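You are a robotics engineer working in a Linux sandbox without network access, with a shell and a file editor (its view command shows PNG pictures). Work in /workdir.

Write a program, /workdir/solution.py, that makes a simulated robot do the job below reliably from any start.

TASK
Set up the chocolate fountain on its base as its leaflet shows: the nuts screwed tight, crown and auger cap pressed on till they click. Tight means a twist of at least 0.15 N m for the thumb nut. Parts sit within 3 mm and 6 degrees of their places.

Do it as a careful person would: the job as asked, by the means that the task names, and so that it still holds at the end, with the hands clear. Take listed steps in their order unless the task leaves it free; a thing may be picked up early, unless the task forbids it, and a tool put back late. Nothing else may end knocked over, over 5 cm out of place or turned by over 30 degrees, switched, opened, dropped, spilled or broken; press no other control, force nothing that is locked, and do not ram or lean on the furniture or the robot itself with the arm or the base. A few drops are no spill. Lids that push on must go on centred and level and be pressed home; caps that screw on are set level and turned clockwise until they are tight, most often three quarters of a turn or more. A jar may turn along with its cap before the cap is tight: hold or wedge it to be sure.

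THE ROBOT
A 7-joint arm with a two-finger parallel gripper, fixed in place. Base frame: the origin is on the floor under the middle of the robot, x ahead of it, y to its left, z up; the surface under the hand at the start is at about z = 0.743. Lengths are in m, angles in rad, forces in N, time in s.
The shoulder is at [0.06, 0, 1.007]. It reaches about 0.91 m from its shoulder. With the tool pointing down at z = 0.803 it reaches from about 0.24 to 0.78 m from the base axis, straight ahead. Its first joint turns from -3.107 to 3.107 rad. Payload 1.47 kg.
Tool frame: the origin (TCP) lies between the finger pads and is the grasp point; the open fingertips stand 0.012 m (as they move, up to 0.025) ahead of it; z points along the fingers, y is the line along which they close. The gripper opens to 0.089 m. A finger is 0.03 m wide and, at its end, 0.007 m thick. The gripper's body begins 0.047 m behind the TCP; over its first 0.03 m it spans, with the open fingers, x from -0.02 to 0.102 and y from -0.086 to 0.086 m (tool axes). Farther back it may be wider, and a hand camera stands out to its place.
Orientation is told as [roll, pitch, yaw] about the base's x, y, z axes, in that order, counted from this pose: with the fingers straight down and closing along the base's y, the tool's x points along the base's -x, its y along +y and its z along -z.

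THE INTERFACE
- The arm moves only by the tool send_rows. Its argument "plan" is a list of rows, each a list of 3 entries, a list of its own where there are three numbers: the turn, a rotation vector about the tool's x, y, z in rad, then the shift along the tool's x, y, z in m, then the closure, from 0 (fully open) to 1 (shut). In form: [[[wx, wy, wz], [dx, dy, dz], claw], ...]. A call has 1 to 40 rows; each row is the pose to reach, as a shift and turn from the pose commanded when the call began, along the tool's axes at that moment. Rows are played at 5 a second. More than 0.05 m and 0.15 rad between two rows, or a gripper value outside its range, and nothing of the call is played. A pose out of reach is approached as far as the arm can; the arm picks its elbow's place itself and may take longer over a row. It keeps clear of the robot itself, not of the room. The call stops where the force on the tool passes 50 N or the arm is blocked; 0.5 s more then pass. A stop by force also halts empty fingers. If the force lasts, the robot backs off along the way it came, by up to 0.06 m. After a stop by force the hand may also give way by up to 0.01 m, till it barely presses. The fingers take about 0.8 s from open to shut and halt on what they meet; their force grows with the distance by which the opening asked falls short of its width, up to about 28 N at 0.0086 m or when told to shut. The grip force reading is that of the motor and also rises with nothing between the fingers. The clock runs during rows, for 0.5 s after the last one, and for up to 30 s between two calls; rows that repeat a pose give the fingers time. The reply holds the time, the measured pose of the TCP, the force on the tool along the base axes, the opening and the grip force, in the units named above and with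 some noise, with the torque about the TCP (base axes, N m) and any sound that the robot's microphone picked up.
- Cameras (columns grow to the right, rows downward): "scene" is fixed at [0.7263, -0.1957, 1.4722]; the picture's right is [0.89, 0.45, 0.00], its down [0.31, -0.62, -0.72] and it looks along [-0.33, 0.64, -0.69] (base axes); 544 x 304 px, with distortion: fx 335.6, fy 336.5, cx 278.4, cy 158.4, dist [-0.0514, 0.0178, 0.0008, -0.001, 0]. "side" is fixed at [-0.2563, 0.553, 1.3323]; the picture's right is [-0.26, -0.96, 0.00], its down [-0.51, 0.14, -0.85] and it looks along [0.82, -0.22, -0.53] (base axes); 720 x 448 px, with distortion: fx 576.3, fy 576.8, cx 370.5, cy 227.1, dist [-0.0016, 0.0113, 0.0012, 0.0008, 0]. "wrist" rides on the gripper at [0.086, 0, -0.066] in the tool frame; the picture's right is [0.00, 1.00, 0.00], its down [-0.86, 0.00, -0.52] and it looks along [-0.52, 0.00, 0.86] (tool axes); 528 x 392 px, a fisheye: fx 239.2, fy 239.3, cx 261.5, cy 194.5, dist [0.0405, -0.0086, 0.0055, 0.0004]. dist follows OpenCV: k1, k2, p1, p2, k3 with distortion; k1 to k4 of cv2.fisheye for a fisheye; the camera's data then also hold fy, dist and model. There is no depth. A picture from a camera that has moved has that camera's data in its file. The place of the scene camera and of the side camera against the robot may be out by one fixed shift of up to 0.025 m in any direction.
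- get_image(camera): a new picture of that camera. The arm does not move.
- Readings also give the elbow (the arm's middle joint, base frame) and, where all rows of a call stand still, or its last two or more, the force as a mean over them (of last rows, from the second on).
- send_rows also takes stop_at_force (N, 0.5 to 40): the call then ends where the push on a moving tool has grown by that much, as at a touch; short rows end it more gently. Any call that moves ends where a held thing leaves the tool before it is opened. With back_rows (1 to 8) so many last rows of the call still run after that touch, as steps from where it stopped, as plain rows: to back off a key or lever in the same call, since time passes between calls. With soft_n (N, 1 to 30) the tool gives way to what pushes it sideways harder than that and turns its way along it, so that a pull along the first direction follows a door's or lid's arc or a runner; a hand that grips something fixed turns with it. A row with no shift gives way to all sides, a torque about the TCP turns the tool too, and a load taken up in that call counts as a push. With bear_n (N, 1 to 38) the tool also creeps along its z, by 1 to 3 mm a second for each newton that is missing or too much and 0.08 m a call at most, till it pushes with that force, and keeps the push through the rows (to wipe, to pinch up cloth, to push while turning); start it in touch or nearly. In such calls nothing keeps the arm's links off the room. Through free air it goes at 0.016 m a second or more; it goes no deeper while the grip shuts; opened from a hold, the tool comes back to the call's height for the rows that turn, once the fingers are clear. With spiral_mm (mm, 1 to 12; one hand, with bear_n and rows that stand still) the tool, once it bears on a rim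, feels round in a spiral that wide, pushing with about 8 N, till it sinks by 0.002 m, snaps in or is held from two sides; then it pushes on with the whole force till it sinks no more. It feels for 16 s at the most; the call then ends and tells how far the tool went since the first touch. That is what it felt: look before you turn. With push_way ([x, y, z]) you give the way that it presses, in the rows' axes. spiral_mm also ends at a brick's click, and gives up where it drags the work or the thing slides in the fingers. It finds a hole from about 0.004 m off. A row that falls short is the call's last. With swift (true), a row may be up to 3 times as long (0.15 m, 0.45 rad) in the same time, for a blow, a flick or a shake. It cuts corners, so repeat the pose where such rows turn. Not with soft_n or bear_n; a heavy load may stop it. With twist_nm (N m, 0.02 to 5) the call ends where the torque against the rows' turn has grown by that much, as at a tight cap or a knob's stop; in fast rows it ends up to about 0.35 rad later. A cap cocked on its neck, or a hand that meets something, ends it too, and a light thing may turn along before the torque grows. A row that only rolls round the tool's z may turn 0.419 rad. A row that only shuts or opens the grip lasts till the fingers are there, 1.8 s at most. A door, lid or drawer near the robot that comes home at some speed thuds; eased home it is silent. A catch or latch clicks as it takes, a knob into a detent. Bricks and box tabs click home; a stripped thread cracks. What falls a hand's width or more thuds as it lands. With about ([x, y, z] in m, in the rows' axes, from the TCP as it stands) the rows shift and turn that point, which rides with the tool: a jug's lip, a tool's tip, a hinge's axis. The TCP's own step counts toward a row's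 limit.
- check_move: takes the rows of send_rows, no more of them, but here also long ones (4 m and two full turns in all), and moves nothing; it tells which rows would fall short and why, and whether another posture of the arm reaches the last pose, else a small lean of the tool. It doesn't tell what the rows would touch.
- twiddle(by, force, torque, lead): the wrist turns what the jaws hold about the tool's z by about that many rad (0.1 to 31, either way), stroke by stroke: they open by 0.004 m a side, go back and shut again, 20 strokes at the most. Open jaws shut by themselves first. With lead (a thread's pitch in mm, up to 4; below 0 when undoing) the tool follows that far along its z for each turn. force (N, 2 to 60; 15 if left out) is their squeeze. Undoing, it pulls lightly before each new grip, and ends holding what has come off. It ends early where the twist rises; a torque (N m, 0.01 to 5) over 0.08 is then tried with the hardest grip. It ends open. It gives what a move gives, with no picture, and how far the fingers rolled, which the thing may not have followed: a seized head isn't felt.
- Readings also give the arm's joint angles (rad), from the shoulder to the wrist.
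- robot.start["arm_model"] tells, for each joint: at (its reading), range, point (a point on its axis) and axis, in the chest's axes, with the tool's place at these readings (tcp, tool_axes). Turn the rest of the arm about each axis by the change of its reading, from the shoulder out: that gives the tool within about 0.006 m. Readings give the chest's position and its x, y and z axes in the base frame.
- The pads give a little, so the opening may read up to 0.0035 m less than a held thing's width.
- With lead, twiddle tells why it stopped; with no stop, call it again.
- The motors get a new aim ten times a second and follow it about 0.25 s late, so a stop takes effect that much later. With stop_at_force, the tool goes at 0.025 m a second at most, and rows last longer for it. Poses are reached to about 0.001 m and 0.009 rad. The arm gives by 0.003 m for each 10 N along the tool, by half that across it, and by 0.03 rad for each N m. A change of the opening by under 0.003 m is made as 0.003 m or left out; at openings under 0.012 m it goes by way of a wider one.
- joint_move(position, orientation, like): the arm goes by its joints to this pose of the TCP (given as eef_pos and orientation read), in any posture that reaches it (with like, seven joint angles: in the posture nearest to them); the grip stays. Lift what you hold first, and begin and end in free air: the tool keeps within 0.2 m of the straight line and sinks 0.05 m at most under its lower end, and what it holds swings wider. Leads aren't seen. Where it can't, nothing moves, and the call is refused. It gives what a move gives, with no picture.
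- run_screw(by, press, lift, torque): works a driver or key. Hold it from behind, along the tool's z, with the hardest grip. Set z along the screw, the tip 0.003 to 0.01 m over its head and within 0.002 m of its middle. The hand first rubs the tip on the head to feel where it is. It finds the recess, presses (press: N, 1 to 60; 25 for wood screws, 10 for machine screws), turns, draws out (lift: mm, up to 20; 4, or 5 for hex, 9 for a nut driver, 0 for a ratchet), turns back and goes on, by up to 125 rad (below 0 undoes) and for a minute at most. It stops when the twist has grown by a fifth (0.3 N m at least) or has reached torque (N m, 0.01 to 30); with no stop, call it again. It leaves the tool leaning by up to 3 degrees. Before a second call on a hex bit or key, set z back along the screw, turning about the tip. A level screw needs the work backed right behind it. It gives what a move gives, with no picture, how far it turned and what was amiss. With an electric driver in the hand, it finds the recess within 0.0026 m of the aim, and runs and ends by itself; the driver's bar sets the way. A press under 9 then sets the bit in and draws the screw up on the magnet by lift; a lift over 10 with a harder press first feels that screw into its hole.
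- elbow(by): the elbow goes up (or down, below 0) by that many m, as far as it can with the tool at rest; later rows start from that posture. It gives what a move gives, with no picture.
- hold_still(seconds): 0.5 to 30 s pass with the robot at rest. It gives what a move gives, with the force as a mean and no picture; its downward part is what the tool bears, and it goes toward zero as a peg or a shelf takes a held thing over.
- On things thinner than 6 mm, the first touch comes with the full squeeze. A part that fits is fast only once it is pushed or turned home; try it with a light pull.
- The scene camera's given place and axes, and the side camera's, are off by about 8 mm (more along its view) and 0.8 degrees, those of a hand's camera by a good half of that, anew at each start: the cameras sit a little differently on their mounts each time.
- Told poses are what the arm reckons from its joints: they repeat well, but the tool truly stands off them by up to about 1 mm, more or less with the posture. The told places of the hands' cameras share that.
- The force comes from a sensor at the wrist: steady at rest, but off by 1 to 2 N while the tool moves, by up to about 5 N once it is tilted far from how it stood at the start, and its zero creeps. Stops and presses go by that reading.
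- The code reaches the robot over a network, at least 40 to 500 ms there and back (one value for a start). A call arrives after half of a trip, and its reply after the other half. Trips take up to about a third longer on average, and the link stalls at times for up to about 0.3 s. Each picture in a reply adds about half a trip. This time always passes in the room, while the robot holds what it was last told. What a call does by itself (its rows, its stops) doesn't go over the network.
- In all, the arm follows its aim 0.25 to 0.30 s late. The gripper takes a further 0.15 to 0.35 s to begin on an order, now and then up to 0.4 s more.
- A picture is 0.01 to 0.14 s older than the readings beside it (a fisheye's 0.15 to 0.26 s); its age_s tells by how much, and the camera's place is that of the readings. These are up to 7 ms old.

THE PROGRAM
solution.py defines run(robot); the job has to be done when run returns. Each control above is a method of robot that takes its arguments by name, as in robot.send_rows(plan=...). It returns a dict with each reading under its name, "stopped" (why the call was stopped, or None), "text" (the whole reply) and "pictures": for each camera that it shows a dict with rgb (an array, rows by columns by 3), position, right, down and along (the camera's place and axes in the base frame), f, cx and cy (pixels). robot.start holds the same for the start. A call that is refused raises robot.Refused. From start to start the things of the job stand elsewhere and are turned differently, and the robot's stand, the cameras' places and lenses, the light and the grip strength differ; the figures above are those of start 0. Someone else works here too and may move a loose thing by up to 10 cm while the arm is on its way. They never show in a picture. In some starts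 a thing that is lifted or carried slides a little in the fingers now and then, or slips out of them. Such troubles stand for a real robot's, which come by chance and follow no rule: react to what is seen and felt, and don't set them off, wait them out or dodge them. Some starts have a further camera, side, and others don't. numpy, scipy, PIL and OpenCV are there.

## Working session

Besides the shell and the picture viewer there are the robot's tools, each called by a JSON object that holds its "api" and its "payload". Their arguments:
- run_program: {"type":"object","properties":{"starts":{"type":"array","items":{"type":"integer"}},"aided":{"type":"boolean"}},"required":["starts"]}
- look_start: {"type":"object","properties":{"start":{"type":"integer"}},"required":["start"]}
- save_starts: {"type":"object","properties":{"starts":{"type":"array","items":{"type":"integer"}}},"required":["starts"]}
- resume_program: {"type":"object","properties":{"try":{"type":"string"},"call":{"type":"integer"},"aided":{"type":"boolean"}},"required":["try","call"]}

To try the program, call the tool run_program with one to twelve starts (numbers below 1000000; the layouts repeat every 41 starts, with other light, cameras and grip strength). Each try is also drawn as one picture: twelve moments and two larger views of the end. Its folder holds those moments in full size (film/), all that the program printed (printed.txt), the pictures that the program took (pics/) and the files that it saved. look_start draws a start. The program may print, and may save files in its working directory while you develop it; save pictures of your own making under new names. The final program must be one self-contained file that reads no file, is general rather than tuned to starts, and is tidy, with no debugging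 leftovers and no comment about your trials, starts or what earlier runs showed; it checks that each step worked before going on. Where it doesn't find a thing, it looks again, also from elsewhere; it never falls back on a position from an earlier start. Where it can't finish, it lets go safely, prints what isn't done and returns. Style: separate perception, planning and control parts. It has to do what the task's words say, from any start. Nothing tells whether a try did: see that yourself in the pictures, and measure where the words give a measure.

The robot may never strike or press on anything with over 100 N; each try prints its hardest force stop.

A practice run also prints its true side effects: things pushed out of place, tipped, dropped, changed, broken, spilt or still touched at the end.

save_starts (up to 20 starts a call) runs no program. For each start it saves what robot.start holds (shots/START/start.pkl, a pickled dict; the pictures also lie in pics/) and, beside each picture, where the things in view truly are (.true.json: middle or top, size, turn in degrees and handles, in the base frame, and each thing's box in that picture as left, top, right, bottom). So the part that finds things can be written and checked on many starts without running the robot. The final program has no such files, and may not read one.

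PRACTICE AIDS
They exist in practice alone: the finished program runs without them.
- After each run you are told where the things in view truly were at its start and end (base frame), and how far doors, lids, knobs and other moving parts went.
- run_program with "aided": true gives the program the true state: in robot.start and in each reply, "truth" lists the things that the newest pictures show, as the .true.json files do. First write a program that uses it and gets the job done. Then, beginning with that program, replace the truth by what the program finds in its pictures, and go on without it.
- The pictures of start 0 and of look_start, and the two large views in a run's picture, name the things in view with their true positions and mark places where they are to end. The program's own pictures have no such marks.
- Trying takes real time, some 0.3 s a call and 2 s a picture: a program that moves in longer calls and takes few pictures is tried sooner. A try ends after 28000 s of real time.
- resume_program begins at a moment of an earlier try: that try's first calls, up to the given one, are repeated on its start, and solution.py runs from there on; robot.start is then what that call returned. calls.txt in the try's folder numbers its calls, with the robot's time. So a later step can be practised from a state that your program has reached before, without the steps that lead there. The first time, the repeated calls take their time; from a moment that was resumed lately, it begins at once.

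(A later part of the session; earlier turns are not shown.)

```bash
cd /workdir; p(){ sed -n "$2" runs/027_start$1/log.txt | sed 's/  */ /g; s/q \[[^]]*\]//; s/ cpu[0-9]*//' | grep -v "travel\|hold 0" | cut -c1-${3:-190}; }; echo "== 7"; p 7 "368,384p;430,450p"; echo "== 14"; p 14 "36,53p"
```

```text
== 7
 220 471.4 view 27
 220 471.4 = refit <thumb nut [ 426.1 -192. 743.1] t2.3 s0.55> -> <thumb nut [ 426.6 -191.9 743.2] t2.0 s0.50> True
 221 473.9 . send 6 [ 417.9 -203.7 798.8] F [-1.3 0.1 -0.1] T-0.07 h49.5 w 34.3 g 0  e1.29
 223 475.0 view 28
 223 475.0 = refit <thumb nut [ 426.6 -191.9 743.2] t2.0 s0.50> -> <thumb nut [ 427.3 -191.5 742.5] t1.8 s0.46> True
 224 477.5 . send 5 [ 418.7 -203.3 797.7] F [-1.1 0.3 -0.2] T-0.07 h49.8 w 34.3 g 0  e1.29
 225 479.6 . send 7 {'stop_at_force': 4.0} [ 418.8 -201.8 773.8] F [-1.2 0.1 -0.3] T-0.06 h49.8 w 34.3 g 0  e1.28
 226 481.0 . send 1 [ 418.8 -201.8 773.9] F [-1.1 0.2 -0.2] T-0.06 h49.8 w 0.0 g 22  e1.28
 227 482.5 . send 1 [ 418.8 -201.8 773.9] F [-1.3 0.3 -0.3] T-0.07 h49.8 w 34.8 g 0  e1.28
 227 482.5 TROUBLE pick the fingers did not close well on the thumb nut
 252 546.1 view 34
 252 546.1 = refit <thumb nut [ 495.3 -215.1 742. ] t1.9 s0.71> -> <thumb nut [ 495.8 -214.2 742.3] t3.2 s0.60> True
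 253 549.5 . send 10 [ 494.7 -228.5 798. ] F [-0.9 0.4 0.1] T-0.06 h79.3 w 34.3 g 0  e1.25
 255 550.6 view 35
 255 550.6 = refit <thumb nut [ 495.8 -214.2 742.3] t3.2 s0.60> -> <thumb nut [ 495.8 -214. 742.3] t3.8 s0.39> True
 256 553.2 . send 5 [ 494.1 -229.3 798.1] F [-1.3 0.1 -0.2] T-0.08 h79.3 w 34.3 g 0  e1.24
 257 554.5 . send 3 [ 494.8 -228.7 797.2] F [-0.9 0.3 -0.1] T-0.07 h78.9 w 34.3 g 0  e1.24
 258 556.5 . send 7 {'stop_at_force': 4.0} [ 493.8 -229.1 773.2] F [-1. 0.4 0.2] T-0.07 h78.9 w 34.3 g 0  e1.24
 259 557.8 . send 1 [ 493.8 -229.1 773.3] F [-0.9 0.5 0. ] T-0.06 h78.9 w 21.3 g 28  e1.24
 260 559.9 . send 7 [ 493.6 -229. 813. ] F [-1. 0.5 -0.4] T-0.07 h78.9 w 21.3 g 28  e1.25
 262 561.0 view 36
 262 561.0 = fit_held <thumb nut [ 495.1 -213.7 781.8] t3.9 s0.39> -> <thumb nut [ 495.2 -213.5 782.6] t3.9 s0.19> 0.1878
 262 561.0 TROUBLE pick the thumb nut is not seen square between the fingers
 262 561.0 > recover
== 14
 19 68.6 . send 22 [282. 604.1 839.2] F [-0.2 0. 0.1] T-0.01 h140.1 w 35.6 g 0  e1.19
 21 70.0 view 6
 21 70.0 = refit <shaft seal [282.2 603.5 742.2] t0.5 s0.81> -> <shaft seal [282.7 604.1 742.2] t1.6 s0.81> True
 22 72.8 . send 6 [283.3 604.3 793.9] F [-0.1 0. 0.1] T-0.01 h140.2 w 35.6 g 0  e1.17
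 24 74.2 view 7
 24 74.2 = refit <shaft seal [282.7 604.1 742.2] t1.6 s0.81> -> <shaft seal [282.6 604. 742.1] t1.5 s0.70> True
 25 76.8 . send 5 [283.3 604.3 794.1] F [-0.2 0.1 0. ] T0.00 h140.2 w 35.6 g 0  e1.17
 26 79.2 . send 8 {'stop_at_force': 4.0} [283.4 603.4 769.2] F [0. 0.1 0.1] T-0.01 h140.2 w 35.6 g 0  e1.17
 27 81.0 . send 1 [283.3 603.5 768.9] F [-0.2 -0.1 0.4] T0.00 h139.9 w 15.9 g 22  e1.17
 28 82.2 . send 1 [283.3 603.5 768.9] F [-0.1 0. 0. ] T-0.01 h139.9 w 34.8 g 0  e1.17
 28 82.2 TROUBLE pick the fingers did not close well on the shaft seal
```

```bash
cd /workdir; wc -l dev/src/*.py dev/tail.py
```

```text
    16 dev/src/00_head.py
   114 dev/src/10_geometry.py
   236 dev/src/20_shapes.py
    79 dev/src/30_views.py
   239 dev/src/31_fit.py
   200 dev/src/32_search.py
    58 dev/src/33_scene.py
    67 dev/src/34_tracking.py
    80 dev/src/41_kinematics.py
   394 dev/src/42_planner.py
   140 dev/src/50_arm.py
   282 dev/src/60_worker.py
   348 dev/src/70_job.py
    73 dev/tail.py
  2326 total
```

```bash
cd /workdir; cat dev/src/00_head.py dev/src/10_geometry.py dev/src/20_shapes.py
```

```text
"""Sets up the chocolate fountain on its base, in the order of its leaflet.

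The order is: shaft seal, auger, tower, three thumb nuts, crumb screen, the four tiers from
the largest to the smallest, crown, auger cap.

The file has five parts: geometry and shapes, perception, planning, control, and the job.
Lengths are in m unless a table says mm, angles in rad, forces in N.
"""
import contextlib
import itertools

import cv2
import numpy as np
from scipy.ndimage import distance_transform_edt, gaussian_filter1d
from scipy.optimize import least_squares
from scipy.spatial.transform import Rotation
# ======================================================================================
# Geometry
# ======================================================================================

MM = 0.001
DEG = np.pi / 180
UP = np.array([0.0, 0.0, 1.0])
TABLE_Z = 0.743


class Trouble(Exception):
    """A step cannot go on as planned."""


def rotation(vector):
    return Rotation.from_rotvec(vector).as_matrix()


def rotation_vector(matrix):
    return Rotation.from_matrix(matrix).as_rotvec()


def direction(heading):
    """The level unit vector (or vectors) with that heading."""
    heading = np.asarray(heading, float)
    return np.stack([np.cos(heading), np.sin(heading), 0 * heading], -1)


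def heading_of(vector):
    return np.arctan2(vector[..., 1], vector[..., 0])


def wrap(angle, period=2 * np.pi):
    return (angle + period / 2) % period - period / 2


def norm(vectors):
    return np.linalg.norm(vectors, axis=-1)


def unit(vectors):
    return vectors / (norm(vectors)[..., None] + 1e-12)


def level(vector):
    return vector * [1.0, 1.0, 0.0]


def attitude(heading, lean=0.0):
    """Tool axes with the camera toward `heading`; with `lean` the fingers point that way too."""
    return rotation(heading * UP) @ np.diag([1.0, -1.0, -1.0]) @ rotation([0.0, lean, 0.0])


class Pose:
    """A place p and axes R. `a @ b` chains two poses, `a @ points` carries points out of a."""

    def __init__(self, p=(0.0, 0.0, 0.0), R=np.eye(3)):
        self.p = np.array(p, float)
        R = np.asarray(R, float)
        self.R = 1.5 * R - 0.5 * R @ R.T @ R  # keeps rounding errors from growing

    def __matmul__(self, other):
        if isinstance(other, Pose):
            return Pose(self.p + self.R @ other.p, self.R @ other.R)
        return np.asarray(other, float) @ self.R.T + self.p

    def inverse(self):
        return Pose(-self.p @ self.R, self.R.T)

    def shifted(self, shift):
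        return Pose(self.p + shift, self.R)

    def turned(self, vector, centre):
        """This pose after a turn by a rotation vector about a point."""
        turn = rotation(vector)
        return Pose(centre + turn @ (self.p - centre), turn @ self.R)

    def toward(self, goal, share):
        turn = rotation_vector(self.R.T @ goal.R)
        return Pose(self.p + share * (goal.p - self.p), self.R @ rotation(share * turn))

    def gap(self, other):
        """The distance and the angle to another pose."""
        return norm(other.p - self.p), norm(rotation_vector(self.R.T @ other.R))

    @property
    def axis(self):
        return self.R[:, 2]

    @property
    def tilt(self):
        return np.arccos(np.clip(self.R[2, 2], -1, 1))

    @property
    def yaw(self):
        return np.arctan2(self.R[1, 0] - self.R[0, 1], self.R[0, 0] + self.R[1, 1])


def upright(p, yaw=0.0):
    return Pose(p, rotation(yaw * UP))


def spun(pose, yaws):
    """A pose turned about its own axis by each angle."""
    return [pose @ upright([0, 0, 0], yaw) for yaw in yaws]


def line(start, goal, step=0.04, turn=0.12):
    """Poses on the straight way from start (left out) to goal."""
    distance, angle = start.gap(goal)
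    count = int(np.ceil(max(distance / step, angle / turn, 1)))
    return [start.toward(goal, k / count) for k in range(1, count + 1)]


# ======================================================================================
# Shapes of the parts and of the hand
# ======================================================================================


def stroke(corners, spacing=2 * MM):
    """Points and directions along a chain of straight edges."""
    points, tangents = [], []
    for a, b in itertools.pairwise(np.asarray(corners, float)):
        count = max(1, round(norm(b - a) / spacing))
        points.append(a + np.outer((np.arange(count) + 0.5) / count, b - a))
        tangents.append(np.tile(unit(b - a), (count, 1)))
    return np.concatenate(points), np.concatenate(tangents)


def circle(radius, height, centre=np.zeros(3)):
    """Points and directions along a level circle."""
    angles = np.linspace(0, 2 * np.pi, int(np.clip(4.5 * radius / MM, 16, 120)), endpoint=False)
    return centre + radius * direction(angles) + height * UP, direction(angles + np.pi / 2)


def joined(edges):
    return tuple(np.concatenate(column) for column in zip(*edges))


def tube(inner, outer, bottom, top):
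    return [(inner, bottom), (outer, bottom), (outer, top), (inner, top)]


class Turned:
    """A body of revolution. The outline runs outward, up and back in, as (radius, height) in mm."""

    def __init__(self, outline, rings=(), at=(0, 0, 0), sides=True):
        self.outline = MM * np.array(outline, float)
        self.at = MM * np.array(at, float)
        self.rings = [circle(MM * radius, MM * height, self.at) for radius, height in rings]
        self.sides = sides
        self.start = self.outline
        self.run = np.roll(self.outline, -1, 0) - self.outline

    def edges(self, eye):
        """The rings, and the lines where the sides turn away from an eye."""
        eye = eye - self.at
        edges = list(self.rings)
        for (radius, height), (widening, rise) in zip(self.start, self.run):
            if not self.sides or rise < 3 * MM or radius == 0:
                continue
            cosine = (radius + widening / rise * (eye[2] - height)) / (np.hypot(*eye[:2]) + 1e-9)
            if abs(cosine) < 0.95:
                for way in direction(heading_of(eye) + np.arccos(cosine) * np.array([-1, 1])):
                    foot = self.at + radius * way + height * UP
                    edges.append(stroke([foot, foot + widening * way + rise * UP]))
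        return edges

    def hides(self, eye, points):
        """Which points lie behind this body, seen from the eye."""
        eye, rays = eye - self.at, (points - eye)[:, None]
        (radius, height), (widening, rise) = self.start.T, self.run.T
        rise = np.where(rise == 0, 1e-5, rise)
        slope = widening / rise
        at_eye, growth = radius + slope * (eye[2] - height), slope * rays[..., 2]
        a = rays[..., 0] ** 2 + rays[..., 1] ** 2 - growth ** 2
        b = rays[..., 0] * eye[0] + rays[..., 1] * eye[1] - at_eye * growth
        c = eye[0] ** 2 + eye[1] ** 2 - at_eye ** 2
        root = np.sqrt(np.maximum(b * b - a * c, 0))
        hidden = np.zeros(len(points), bool)
        for sign in (-1, 1):
            t = (sign * root - b) / (a + 1e-15)
            share = (eye[2] + t * rays[..., 2] - height) / rise
            hidden |= ((root > 0) & (t > 0) & ((1 - t) * norm(rays) > 1.5 * MM)
                       & (share > 0) & (share < 1)).any(1)
        return hidden


class Flight:
    """The auger's screw blade. Its upper end points along x."""

    RADIUS, PITCH, BOTTOM, TOP = 13 * MM, 16 * MM, 17 * MM, 145 * MM

    def __init__(self):
        self.at = np.zeros(3)
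        self.outline = np.array(tube(0, self.RADIUS, 0, self.TOP))
        angles = -np.arange(0, 2 * np.pi * (self.TOP - self.BOTTOM) / self.PITCH, 0.25)
        rim = self.RADIUS * direction(angles) + np.outer(self.TOP + angles / (2 * np.pi) * self.PITCH, UP)
        self.lines = [stroke(rim, 1), stroke([rim[0], rim[0] - [7 * MM, 0, 0]], 0.5 * MM)]

    def edges(self, eye):
        return self.lines

    def hides(self, eye, points):
        way = unit(eye - points)
        reach = 2 * self.RADIUS / np.maximum(norm(level(way)), 0.2)
        nearest = np.maximum(-(level(points) * way).sum(1) / (norm(level(way)) ** 2 + 1e-6) - reach / 2, 2 * MM)
        path = points[:, None] + (nearest[:, None] + np.outer(reach, np.linspace(0, 1, 16)))[..., None] * way[:, None]
        inside = (norm(level(path)) < self.RADIUS - 0.3 * MM) & (path[..., 2] < self.TOP) & (path[..., 2] > self.BOTTOM)
        sheet = np.floor((path[..., 2] - self.TOP) / self.PITCH - np.unwrap(heading_of(path)) / (2 * np.pi))
        return ((np.diff(sheet) != 0) & inside[:, 1:] & inside[:, :-1]).any(1)


class Shape:
    """A part: turned bodies, further edges and a coloured face, about its upright axis."""

    MARGIN = 60  # mm round the part for which its distance is tabled

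    def __init__(self, name, bodies, lines=(), period=0.0, marks=(), colour=None, skirt=(), rests=()):
        self.name, self.bodies, self.lines = name, bodies, list(lines)
        self.period = period  # the turn after which it looks the same; 0 if it is round
        self.marks = MM * np.array(marks)  # circles to search for: edges, or of the part's colour
        self.colour = colour
        self.rests = DEG * np.array(rests)  # for small parts: the tilts at which they can lie still
        outlines = [body.outline for body in bodies if not body.at.any()]
        outlines += [MM * np.array(skirt, float)] if skirt else []
        self.corners = np.concatenate(outlines)
        self.radius, self.top, self.bottom = *self.corners.max(0), self.corners[:, 1].min()
        self.middle = (self.top + self.bottom) / 2 * UP
        self._table = self._distances(outlines)

    def _distances(self, outlines):
        size = np.array([self.top - self.bottom, self.radius]) / MM + self.MARGIN
        solid = np.zeros(size.astype(int), np.uint8)
        for outline in outlines:
            cv2.fillPoly(solid, [np.round((outline - [0, self.bottom]) / MM).astype(np.int32)], 1)
        solid = np.maximum.accumulate(solid[::-1])[::-1]
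        return MM * (distance_transform_edt(solid == 0) - distance_transform_edt(solid))

    def distance(self, points):
        """How far points are from the part and all that is under it."""
        rows = np.round((points[..., 2] - self.bottom) / MM).astype(int)
        columns = np.round(np.hypot(points[..., 0], points[..., 1]) / MM).astype(int)
        return self._table[np.clip(rows, 0, len(self._table) - 1),
                           np.minimum(columns, self._table.shape[1] - 1)]

    def depth(self, tilt):
        """How far its lowest point is under its middle when it is tilted."""
        return ((self.corners - self.middle[1:]) @ [np.sin(tilt), -np.cos(tilt)]).max()

    def edges(self, eye, telling=False):
        """The edges as seen from an eye; with `telling`, only those that show how it is turned."""
        bodies = [body for body in self.bodies if not telling or body.at.any() or isinstance(body, Flight)]
        return joined(self.lines + [edge for body in bodies for edge in body.edges(eye)])

    def hides(self, eye, points):
        return np.any([body.hides(eye, points) for body in self.bodies], 0)


STUD_CIRCLE = 49.0
STUD_HEADINGS = np.array([0, 120, 240]) * DEG


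def base_shape():
    """Its origin is the middle of the bowl's floor; x points to a stud."""
    bowl = Turned([(0, -72), (66, -72), (66, -3), (73, -3), (93.5, 19.5), (90.5, 21.5), (70.8, 0), (0, 0)],
                  [(70.8, 0), (90.5, 21.5), (93.5, 19.5)], sides=False)
    studs = [Turned(tube(0, 2.75, 0, 17.5), [(2.75, 0), (2.75, 17.5)], STUD_CIRCLE * way)
             for way in direction(STUD_HEADINGS)]
    shaft = Turned(tube(0, 5, 0, 10), [(5, 0), (5, 10)])
    square = Turned(tube(0, 4, 10, 24), sides=False)
    return Shape("base", [bowl, shaft, square] + studs, period=120 * DEG, marks=[(70.8, 0), (93.5, 19.5)])


def auger_shape():
    core = Turned([(0, 0), (9, 0), (9, 16), (5, 16), (5, 146), (3, 146), (3, 161), (2, 162), (0, 162)],
                  [(9, 0), (5, 146), (3, 161)])
    return Shape("auger", [core, Flight()], period=360 * DEG, marks=[(8, 138), (6, 75)], colour="white")


def tower_shape():
    """x points along one of its feet."""
    heights, radii = [12, 50, 78, 106, 134, 157], [26.1, 23.8, 21.6, 19.4, 17.1]
    wall = [(radius, heights[k + end]) for k, radius in enumerate(radii) for end in (0, 1)]
    ledges = [(radius - 0.3, height) for radius, height in wall[1:-1:2]]
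    body = Turned([(14.2, 12)] + wall + [(16.2, 158), (14.2, 158)], [wall[0], (16.2, 158), (14.2, 158)] + ledges)
    lines = []
    for heading in STUD_HEADINGS:
        turn = rotation(heading * UP)
        for side in (-1, 1):
            foot = [(38, 8.5 * side, 3.5), (55, 8.5 * side, 3.5), (59, 5 * side, 3.5), (59, 0, 3.5)]
            lines.append(stroke(MM * np.array(foot) @ turn.T, 1.3 * MM))
        lines.append(circle(3.3 * MM, 3.5 * MM, STUD_CIRCLE * MM * turn[:, 0]))
    return Shape("tower", [body], lines, 120 * DEG, marks=[(14.2, 158), (16.5, 158), (19.2, 134)],
                 skirt=[(0, 0), (60, 0), (60, 4), (38, 4), (28, 20), (0, 20)])


def tier_shape(name, bore, collar, rim):
    """The skirt mirrors what is round it, so only the collar's edges are relied on."""
    skirt = [(rim - 1.5, 0), (rim, 1), ((2 * rim + collar) / 3, 9.5), (collar, 17)]
    rings = [(collar, 17), (collar, 27), (bore, 27), (bore, 15.4)]
    return Shape(name, [Turned(skirt + rings[1:], rings)], marks=rings[1:3])


BASE = base_shape()
SEAL = Shape("shaft seal", [Turned(tube(5.2, 11, 0, 10), [(11, 0), (11, 10), (5.2, 10), (5.2, 0)])],
             marks=[(8, 10)], colour="red", rests=[0, 90])
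AUGER = auger_shape()
TOWER = tower_shape()
NUT = Shape("thumb nut", [Turned([(3.1, 0), (7.5, 0), (7.5, 6), (10.6, 6), (10.6, 16), (3.1, 16)],
                                 [(3.1, 0), (7.5, 0), (10.6, 6), (10.4, 16), (3.1, 16)])],
            marks=[(7, 16)], colour="dark", rests=[0, 54, 90, 180])
SCREEN = Shape("crumb screen", [Turned(tube(66.5, 69.5, 0, 24), tube(66.5, 69.5, 0, 24))],
               marks=[(66.5, 24), (69.5, 24)])
TIERS = [tier_shape("largest tier", 24.3, 27.7, 61), tier_shape("large tier", 22.1, 25.4, 52),
         tier_shape("small tier", 19.9, 23.2, 43), tier_shape("smallest tier", 17.7, 21, 35)]
CROWN = Shape("crown", [Turned([(17.5, 0), (21, 0), (21, 8), (28, 20), (28, 22), (25.2, 22), (17.6, 11), (9.9, 11),
                                (9.9, 8), (17.5, 8)], [(28, 22), (25.2, 22), (17.6, 11), (9.9, 11)], sides=False)],
              marks=[(28, 22), (9.9, 11)])
CAP = Shape("auger cap", [Turned([(0, 0), (12.9, 0), (12.9, 25.5), (11, 28), (0, 28)], [(12.9, 0), (12.9, 25.5)])],
            marks=[(8, 27)], colour="white", rests=[0, 90])
SMALL = [CAP, SEAL, NUT]

FULL_OPENING = 0.0888
EMPTY = 1.2 * MM  # shut fingers that read less hold nothing


def tip_reach(width):
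    """How far the fingertips stand ahead of the TCP at an opening."""
    swing = 0.035465 - (FULL_OPENING - width) / 2
    return np.sqrt(0.055 ** 2 - swing ** 2) - 0.029939


def hand_boxes(width):
    """The hand as boxes in the tool frame: (lowest corner, highest corner) of each."""
    pad, tip = width / 2 / MM, tip_reach(width) / MM
    knuckle = 57 + 0.66 * pad
    finger = [((-16, pad, tip - 40), (16, pad + 7, tip)),
              ((-9, pad + 7, tip - 40), (9, pad + 14, tip - 10)),
              ((-20, pad, tip - 56), (20, pad + 24, tip - 34)),
              ((-20, max(pad - 22, 0), -60), (20, pad + 32, tip - 48)),
              ((-12, pad, -75), (12, knuckle, -38))]
    other = [((x0, -y1, z0), (x1, -y0, z1)) for (x0, y0, z0), (x1, y1, z1) in finger]
    body = [((-24, -52, -80), (24, 52, -46)), ((-31, -52, -120), (31, 52, -80)),
            ((-38, -52, -190), (38, 52, -120)), ((-57, -16, -120), (-31, 16, -82))]
    camera = [((78, -14, -101), (112, 14, -66)), ((55, -10, -118), (85, 10, -88)),
              ((31, -10, -130), (58, 10, -105))]
    return MM * np.array(finger + other + body + camera, float)
```

```bash
cd /workdir; cat dev/src/30_views.py dev/src/31_fit.py
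```

```text
# ======================================================================================
# Perception
# ======================================================================================

CAMERA_PITCH = np.arcsin(0.51693)
CAMERA_MOUNT = Pose([0.0864, 0.0, -0.0669],
                    [[0, -np.cos(CAMERA_PITCH), -np.sin(CAMERA_PITCH)],
                     [1, 0, 0],
                     [0, -np.sin(CAMERA_PITCH), np.cos(CAMERA_PITCH)]])
MAT_SIZE = np.array([0.59, 0.38])
MAT_THICKNESS = 6 * MM


def nudged(pose, change):
    """A pose after a small shift and turn, six numbers along its own axes."""
    return pose @ Pose(change[:3], rotation(change[3:6]))


def sample(image, pixels, how=cv2.INTER_LINEAR):
    """The image's values at pixel places given in an array of any shape."""
    flat = pixels.reshape(-1, 2).astype(np.float32)
    grid = np.resize(flat, (len(flat) // 1024 + 1, 1024, 2))
    values = cv2.remap(image, grid[..., 0], grid[..., 1], how)
    return values.reshape(1024 * len(grid), -1)[:len(flat)].reshape(pixels.shape[:-1] + image.shape[2:])


class Picture:
    """A picture with its camera's lens and place."""

    def __init__(self, data):
        self.rgb = np.ascontiguousarray(data["rgb"])
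        self.focus = np.array([data["f"], data.get("fy", data["f"])])
        self.centre = np.array([data["cx"], data["cy"]])
        self.fisheye = data.get("model") == "fisheye"
        bend = np.array(data.get("dist", np.zeros(4)), float)
        self.bend = bend[:4] if self.fisheye else np.r_[bend[:2], 0, 0]
        self.camera = Pose(data["position"], np.c_[data["right"], data["down"], data["along"]])

    def pixels(self, points, camera=None):
        camera = camera or self.camera
        q = (points - camera.p) @ camera.R
        off_axis = np.hypot(q[..., 0], q[..., 1]) + 1e-12
        if self.fisheye:
            t = np.arctan2(off_axis, q[..., 2])
        else:
            t = np.minimum(off_axis / np.maximum(q[..., 2], 1e-6), 3.0)
        t2, k = t * t, self.bend
        bent = t * (1 + t2 * (k[0] + t2 * (k[1] + t2 * (k[2] + t2 * k[3]))))
        return q[..., :2] * (bent / off_axis)[..., None] * self.focus + self.centre


def is_blue(colours):
    red, green, blue = np.moveaxis(colours + 1.0, -1, 0)
    return (blue > 1.2 * red) & (green > 1.12 * red) & (blue < 1.5 * green) & (blue > 30)


def find_mat(pictures):
    """The pose of the blue mat, x along its length: the rectangle that covers most blue. Or None."""
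    cell, half = 0.005, 240
    steps = cell * np.arange(-half, half + 1)
    x, y = np.meshgrid(steps, steps)
    ground = np.stack([x, y, np.full_like(x, TABLE_Z)], -1)
    votes = np.zeros(x.shape, np.float32)
    for picture in pictures:
        smooth = cv2.GaussianBlur(picture.rgb, (0, 0), 1)
        votes += is_blue(sample(smooth, picture.pixels(ground)))
    votes = np.minimum(votes, 2) ** 2
    box = tuple(int(size) for size in MAT_SIZE / cell // 2 * 2 + 1)
    best = (0.3, None)
    for degrees in range(180):
        turn = cv2.getRotationMatrix2D((half, half), degrees, 1)
        cover = cv2.blur(cv2.warpAffine(votes, turn, votes.shape), box)
        row, column = np.unravel_index(cover.argmax(), cover.shape)
        if cover[row, column] > best[0]:
            axes = upright([0, 0, TABLE_Z], degrees * DEG)
            best = (cover[row, column], axes @ Pose([steps[column], steps[row], 0]))
    return best[1]


class Thing:
    """A part in the room."""

    def __init__(self, shape, pose):
        self.shape, self.pose = shape, pose
        self.share = 0.0  # how much of its outline was found when it was last looked for

    @property
    def middle(self):
        return self.pose @ self.shape.middle

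    @property
    def toppled(self):
        return self.shape in SMALL and self.pose.tilt > 30 * DEG

    def distance(self, points):
        local = self.pose.inverse() @ points
        distance = self.shape.distance(local)
        return np.maximum(distance, -local[..., 2]) if self.toppled else distance

    def hides(self, eye, points):
        inverse = self.pose.inverse()
        return self.shape.hides(inverse @ eye, inverse @ points)

    def edges(self, eye, telling=False):
        points, tangents = self.shape.edges(self.pose.inverse() @ eye, telling)
        return self.pose @ points, tangents @ self.pose.R.T


def carry(things, pose):
    """Moves things as one, so that the first gets to a pose."""
    change = pose @ things[0].pose.inverse()
    for thing in things:
        thing.pose = change @ thing.pose


class View(Picture):
    """A picture of the hand's camera, with the hand's pose and opening."""

    GAMMA = 1.5
    STEP = 0.25  # pixels between the samples across an edge

    def __init__(self, data, tool, width, mount):
        super().__init__(data)
        self.tool, self.width = tool, width
        self.camera = tool @ mount
        self.light = (self.rgb.astype(np.float32) / 255) ** self.GAMMA

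    def framed(self, pixels, border=5):
        size = np.array(self.rgb.shape[1::-1])
        return ((pixels > border) & (pixels < size - border)).all(-1) & (norm(pixels - self.centre) < 255)

    def behind_hand(self, points, margin=1 * MM):
        inverse = self.tool.inverse()
        eye = inverse @ self.camera.p
        rays = (inverse @ points - eye)[:, None, None] + 1e-12
        boxes = hand_boxes(self.width)[:-3] + margin * np.array([[-1], [1]])
        crossings = (boxes - eye) / rays
        entry, leave = crossings.min(2).max(2), crossings.max(2).min(2)
        return ((entry < leave) & (entry < 1) & (leave > 0)).any(1)

    def sees(self, points, things):
        seen = self.framed(self.pixels(points)) & ~self.behind_hand(points)
        eye = self.camera.p
        for thing in things:
            size = np.hypot(thing.shape.radius, (thing.shape.top - thing.shape.bottom) / 2)
            near = np.flatnonzero(seen & (norm(np.cross(unit(points - eye), thing.middle - eye)) < size))
            if len(near):
                seen[near] = ~thing.hides(eye, points[near])
        return seen

    def edge_strength(self, pixels, normals, reach, brightening=False):
        """Along each normal: how strong an edge lies at each offset, from 0 to 1."""
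        offsets = np.arange(-reach, reach + self.STEP / 2, self.STEP)
        across = pixels[:, None] + offsets[:, None] * normals[:, None]
        along = 1.2 * np.c_[-normals[:, 1], normals[:, 0]][:, None]
        left, middle, right = (sample(self.light, across + side * along, cv2.INTER_CUBIC) for side in (-1, 0, 1))
        mean, blur = (left + middle + right) / 3, 0.6 / self.STEP
        slopes = gaussian_filter1d(mean, blur, axis=1, order=1) / self.STEP
        slope = slopes.sum(2) / np.sqrt(3) if brightening else norm(slopes)
        skew = norm(gaussian_filter1d(right - left, blur, axis=1)) / 2.4
        grey_levels = (slope - 0.7 * skew) * 100 / np.cbrt(np.abs(mean).mean(2) + 0.003)
        peaks = np.zeros(slope.shape, bool)
        peaks[:, 2:-2] = (slope[:, 2:-2] > slope[:, 1:-3]) & (slope[:, 2:-2] >= slope[:, 3:-1])
        return np.where(peaks, np.tanh(np.clip(grey_levels - 1, 0, None) / 6), 0)


class Trace:
    """Edges of a model in a view. `locate(x, points)` gives their pixels for the unknowns x."""

    def __init__(self, view, locate, points, tangents, brighter=None, weight=1.0):
        self.view, self.locate, self.points, self.tangents = view, locate, points, tangents
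        self.brighter = brighter  # where given, the way in which the picture gets brighter
        self.weight = weight

    def linearised(self, x, spread):
        """The pixels, their normals, and how far they move along those for each unknown."""
        pixels = self.locate(x, self.points)
        tangents = unit(self.locate(x, self.points + 1e-4 * self.tangents) - pixels)
        normals = np.c_[tangents[:, 1], -tangents[:, 0]]
        if self.brighter is not None:
            way = self.locate(x, self.points + 1e-4 * self.brighter) - pixels
            normals *= np.sign((way * normals).sum(1))[:, None]
        moves = [((self.locate(x + 0.01 * step, self.points) - pixels) * normals).sum(1) / 0.01
                 for step in np.diag(spread)]
        return pixels, normals, np.transpose(moves)


def align(traces_at, spread, rounds=3, tries=3000, start=None):
    """The unknowns that put a model's edges on the pictures' edges, and the share that then fit.

    The unknowns are expected within `spread` of zero. Many guesses are scored against edges
    looked up along the model's normals; the best are drawn to the nearest edges.
    """
    spread = np.array(spread, float) + 1e-9
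    x = np.zeros(len(spread)) if start is None else np.array(start, float)
    random = np.random.default_rng(0)
    share = 0.0
    for scale in 0.35 ** np.arange(rounds):
        traces = [trace for trace in traces_at(x) if len(trace.points)]
        if sum(len(trace.points) for trace in traces) < 12:
            return x, 0.0
        linear = [trace.linearised(x, spread) for trace in traces]
        moves = np.concatenate([part[2] for part in linear]).astype(np.float32)
        reach = int(np.clip(2.2 * scale * np.percentile(norm(moves), 90) + 3, 4, 30))
        strength = np.concatenate([trace.view.edge_strength(pixels, normals, reach, trace.brighter is not None)
                                   for trace, (pixels, normals, _) in zip(traces, linear)])
        weights = np.concatenate([np.full(len(trace.points), trace.weight) for trace in traces])
        guesses = scale * random.standard_normal((int(tries * scale) + 1, len(x))).astype(np.float32)
        guesses[0] = 0
        step, share = _best_step(strength * weights[:, None], moves, guesses, x / spread)
        x = x + step * spread
        share /= weights.sum()
    return x, share


def _best_step(strength, moves, guesses, offset):
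    count, length = strength.shape
    places = View.STEP * (np.arange(length) - length // 2)
    evidence = 0.3  # neighbouring points of an edge do not count as independent

    def look_up(table, steps, points=np.arange(count)):
        columns = np.rint(steps @ moves[points].T / View.STEP).astype(int) + length // 2
        return table[points, np.clip(columns, 0, length - 1)]

    def merit(gain, steps, points=np.arange(count)):
        fitting = look_up(np.minimum(gain, strength.max()), steps, points).mean(1) * count
        return evidence * fitting - 0.5 * ((steps + offset) ** 2).sum(1), fitting

    steps = guesses
    for blur, kept in ((1.4, 24), (0.9, 8), (0.6, 3)):
        kernel = np.exp(-0.5 * ((places[:, None] - places) / blur) ** 2)
        gain = strength @ kernel
        target = (strength * places) @ kernel / (gain + 1e-9)
        some = np.arange(0, count, 1 + count // 500)
        steps = steps[np.argsort(-merit(gain, steps, some)[0])[:kept]]
        for _ in range(8):
            pull = evidence / blur ** 2 * look_up(np.minimum(gain, strength.max()), steps)
            normal = (pull[:, None] * moves.T) @ moves + np.eye(len(offset))
            steps = np.linalg.solve(normal, ((pull * look_up(target, steps)) @ moves - offset)[..., None])[..., 0]
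    merits, fitting = merit(gain, steps)
    return steps[merits.argmax()], fitting[merits.argmax()]


def fit(things, views, others, spread, frame=None, telling=False, **options):
    """Moves things as one onto their edges in the views; gives the share of edges that fit.

    `spread` is how far they may shift along and turn about the axes of `frame`.
    """
    frame = frame or Pose(things[0].pose.p)
    carried = [frame.inverse() @ thing.pose for thing in things]

    def place(x):
        for thing, pose in zip(things, carried):
            thing.pose = nudged(frame, x) @ pose

    def traces_at(x):
        place(x)
        inverse = nudged(frame, x).inverse()
        for view in views:
            points, tangents = joined([thing.edges(view.camera.p, telling) for thing in things
                                       if thing.shape.period or not telling])
            seen = view.sees(points, things + others)
            yield Trace(view, lambda x, points, view=view: view.pixels(nudged(frame, x) @ points),
                        inverse @ points[seen], tangents[seen] @ inverse.R.T)

    x, share = align(traces_at, spread, **options)
    place(x)
    return share


def finger_edges(width):
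    """Edges of the dark fingers against the room: points, directions, and the way outward."""
    pad, tip = width / 2 / MM + 0.05, tip_reach(width) / MM
    edges = []
    for side in (-1, 1):
        lines = [((16.23, pad + 6.79, tip - 4), (16.23, pad + 6.79, tip - 12), (1, 1, 0)),
                 ((15, pad + 3.2, tip - 1.7), (15, pad + 5.5, tip - 1.7), (1, 0, 1))]
        if width > 0.03:
            lines += [((-10, pad, tip - 1.62), (10, pad, tip - 1.62), (0, -1, 1)),
                      ((-14.66, pad, tip - 6), (-14.66, pad, tip - 34), (-1, -1, 0))]
        for a, b, outward in lines:
            points, tangents = stroke(MM * np.array([a, b]) * [1, side, 1], 0.9 * MM)
            edges.append((points, tangents, np.tile(np.multiply(outward, [1, side, 1]), (len(points), 1))))
    return joined(edges)


def calibrate(views, mount, spread, things=(), others=()):
    """The camera's true place on the hand: from the fingers, and from things seen from many sides."""
    poses = [thing.pose for thing in things]
    palm = stroke(MM * np.array([(20.83, -16, -46.06), (20.83, 16, -46.06)]))

    def traces_at(x):
        for view in views:
            def on_hand(x, points, view=view):
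                return view.pixels(points, nudged(mount, x))

            view.camera = view.tool @ nudged(mount, x)
            yield Trace(view, on_hand, *finger_edges(view.width), weight=2 / len(views))
            yield Trace(view, on_hand, *palm, weight=2 / len(views))
        for k, (thing, pose) in enumerate(zip(things, poses)):
            thing.pose = pose.shifted(x[6 + 3 * k:9 + 3 * k])
            for view in views:
                def in_room(x, points, view=view, k=k):
                    return view.pixels(points + x[6 + 3 * k:9 + 3 * k], view.tool @ nudged(mount, x))

                points, tangents = thing.edges(view.camera.p)
                seen = view.sees(points, list(things) + list(others))
                yield Trace(view, in_room, points[seen] - x[6 + 3 * k:9 + 3 * k], tangents[seen])

    x, share = align(traces_at, list(spread) + [1.5 * MM, 1.5 * MM, 0.7 * MM] * len(things),
                     tries=300 if things else 20000)
    for view in views:
        view.camera = view.tool @ nudged(mount, x)
    for k, (thing, pose) in enumerate(zip(things, poses)):
        thing.pose = pose.shifted(x[6 + 3 * k:9 + 3 * k])
    return nudged(mount, x), share
```

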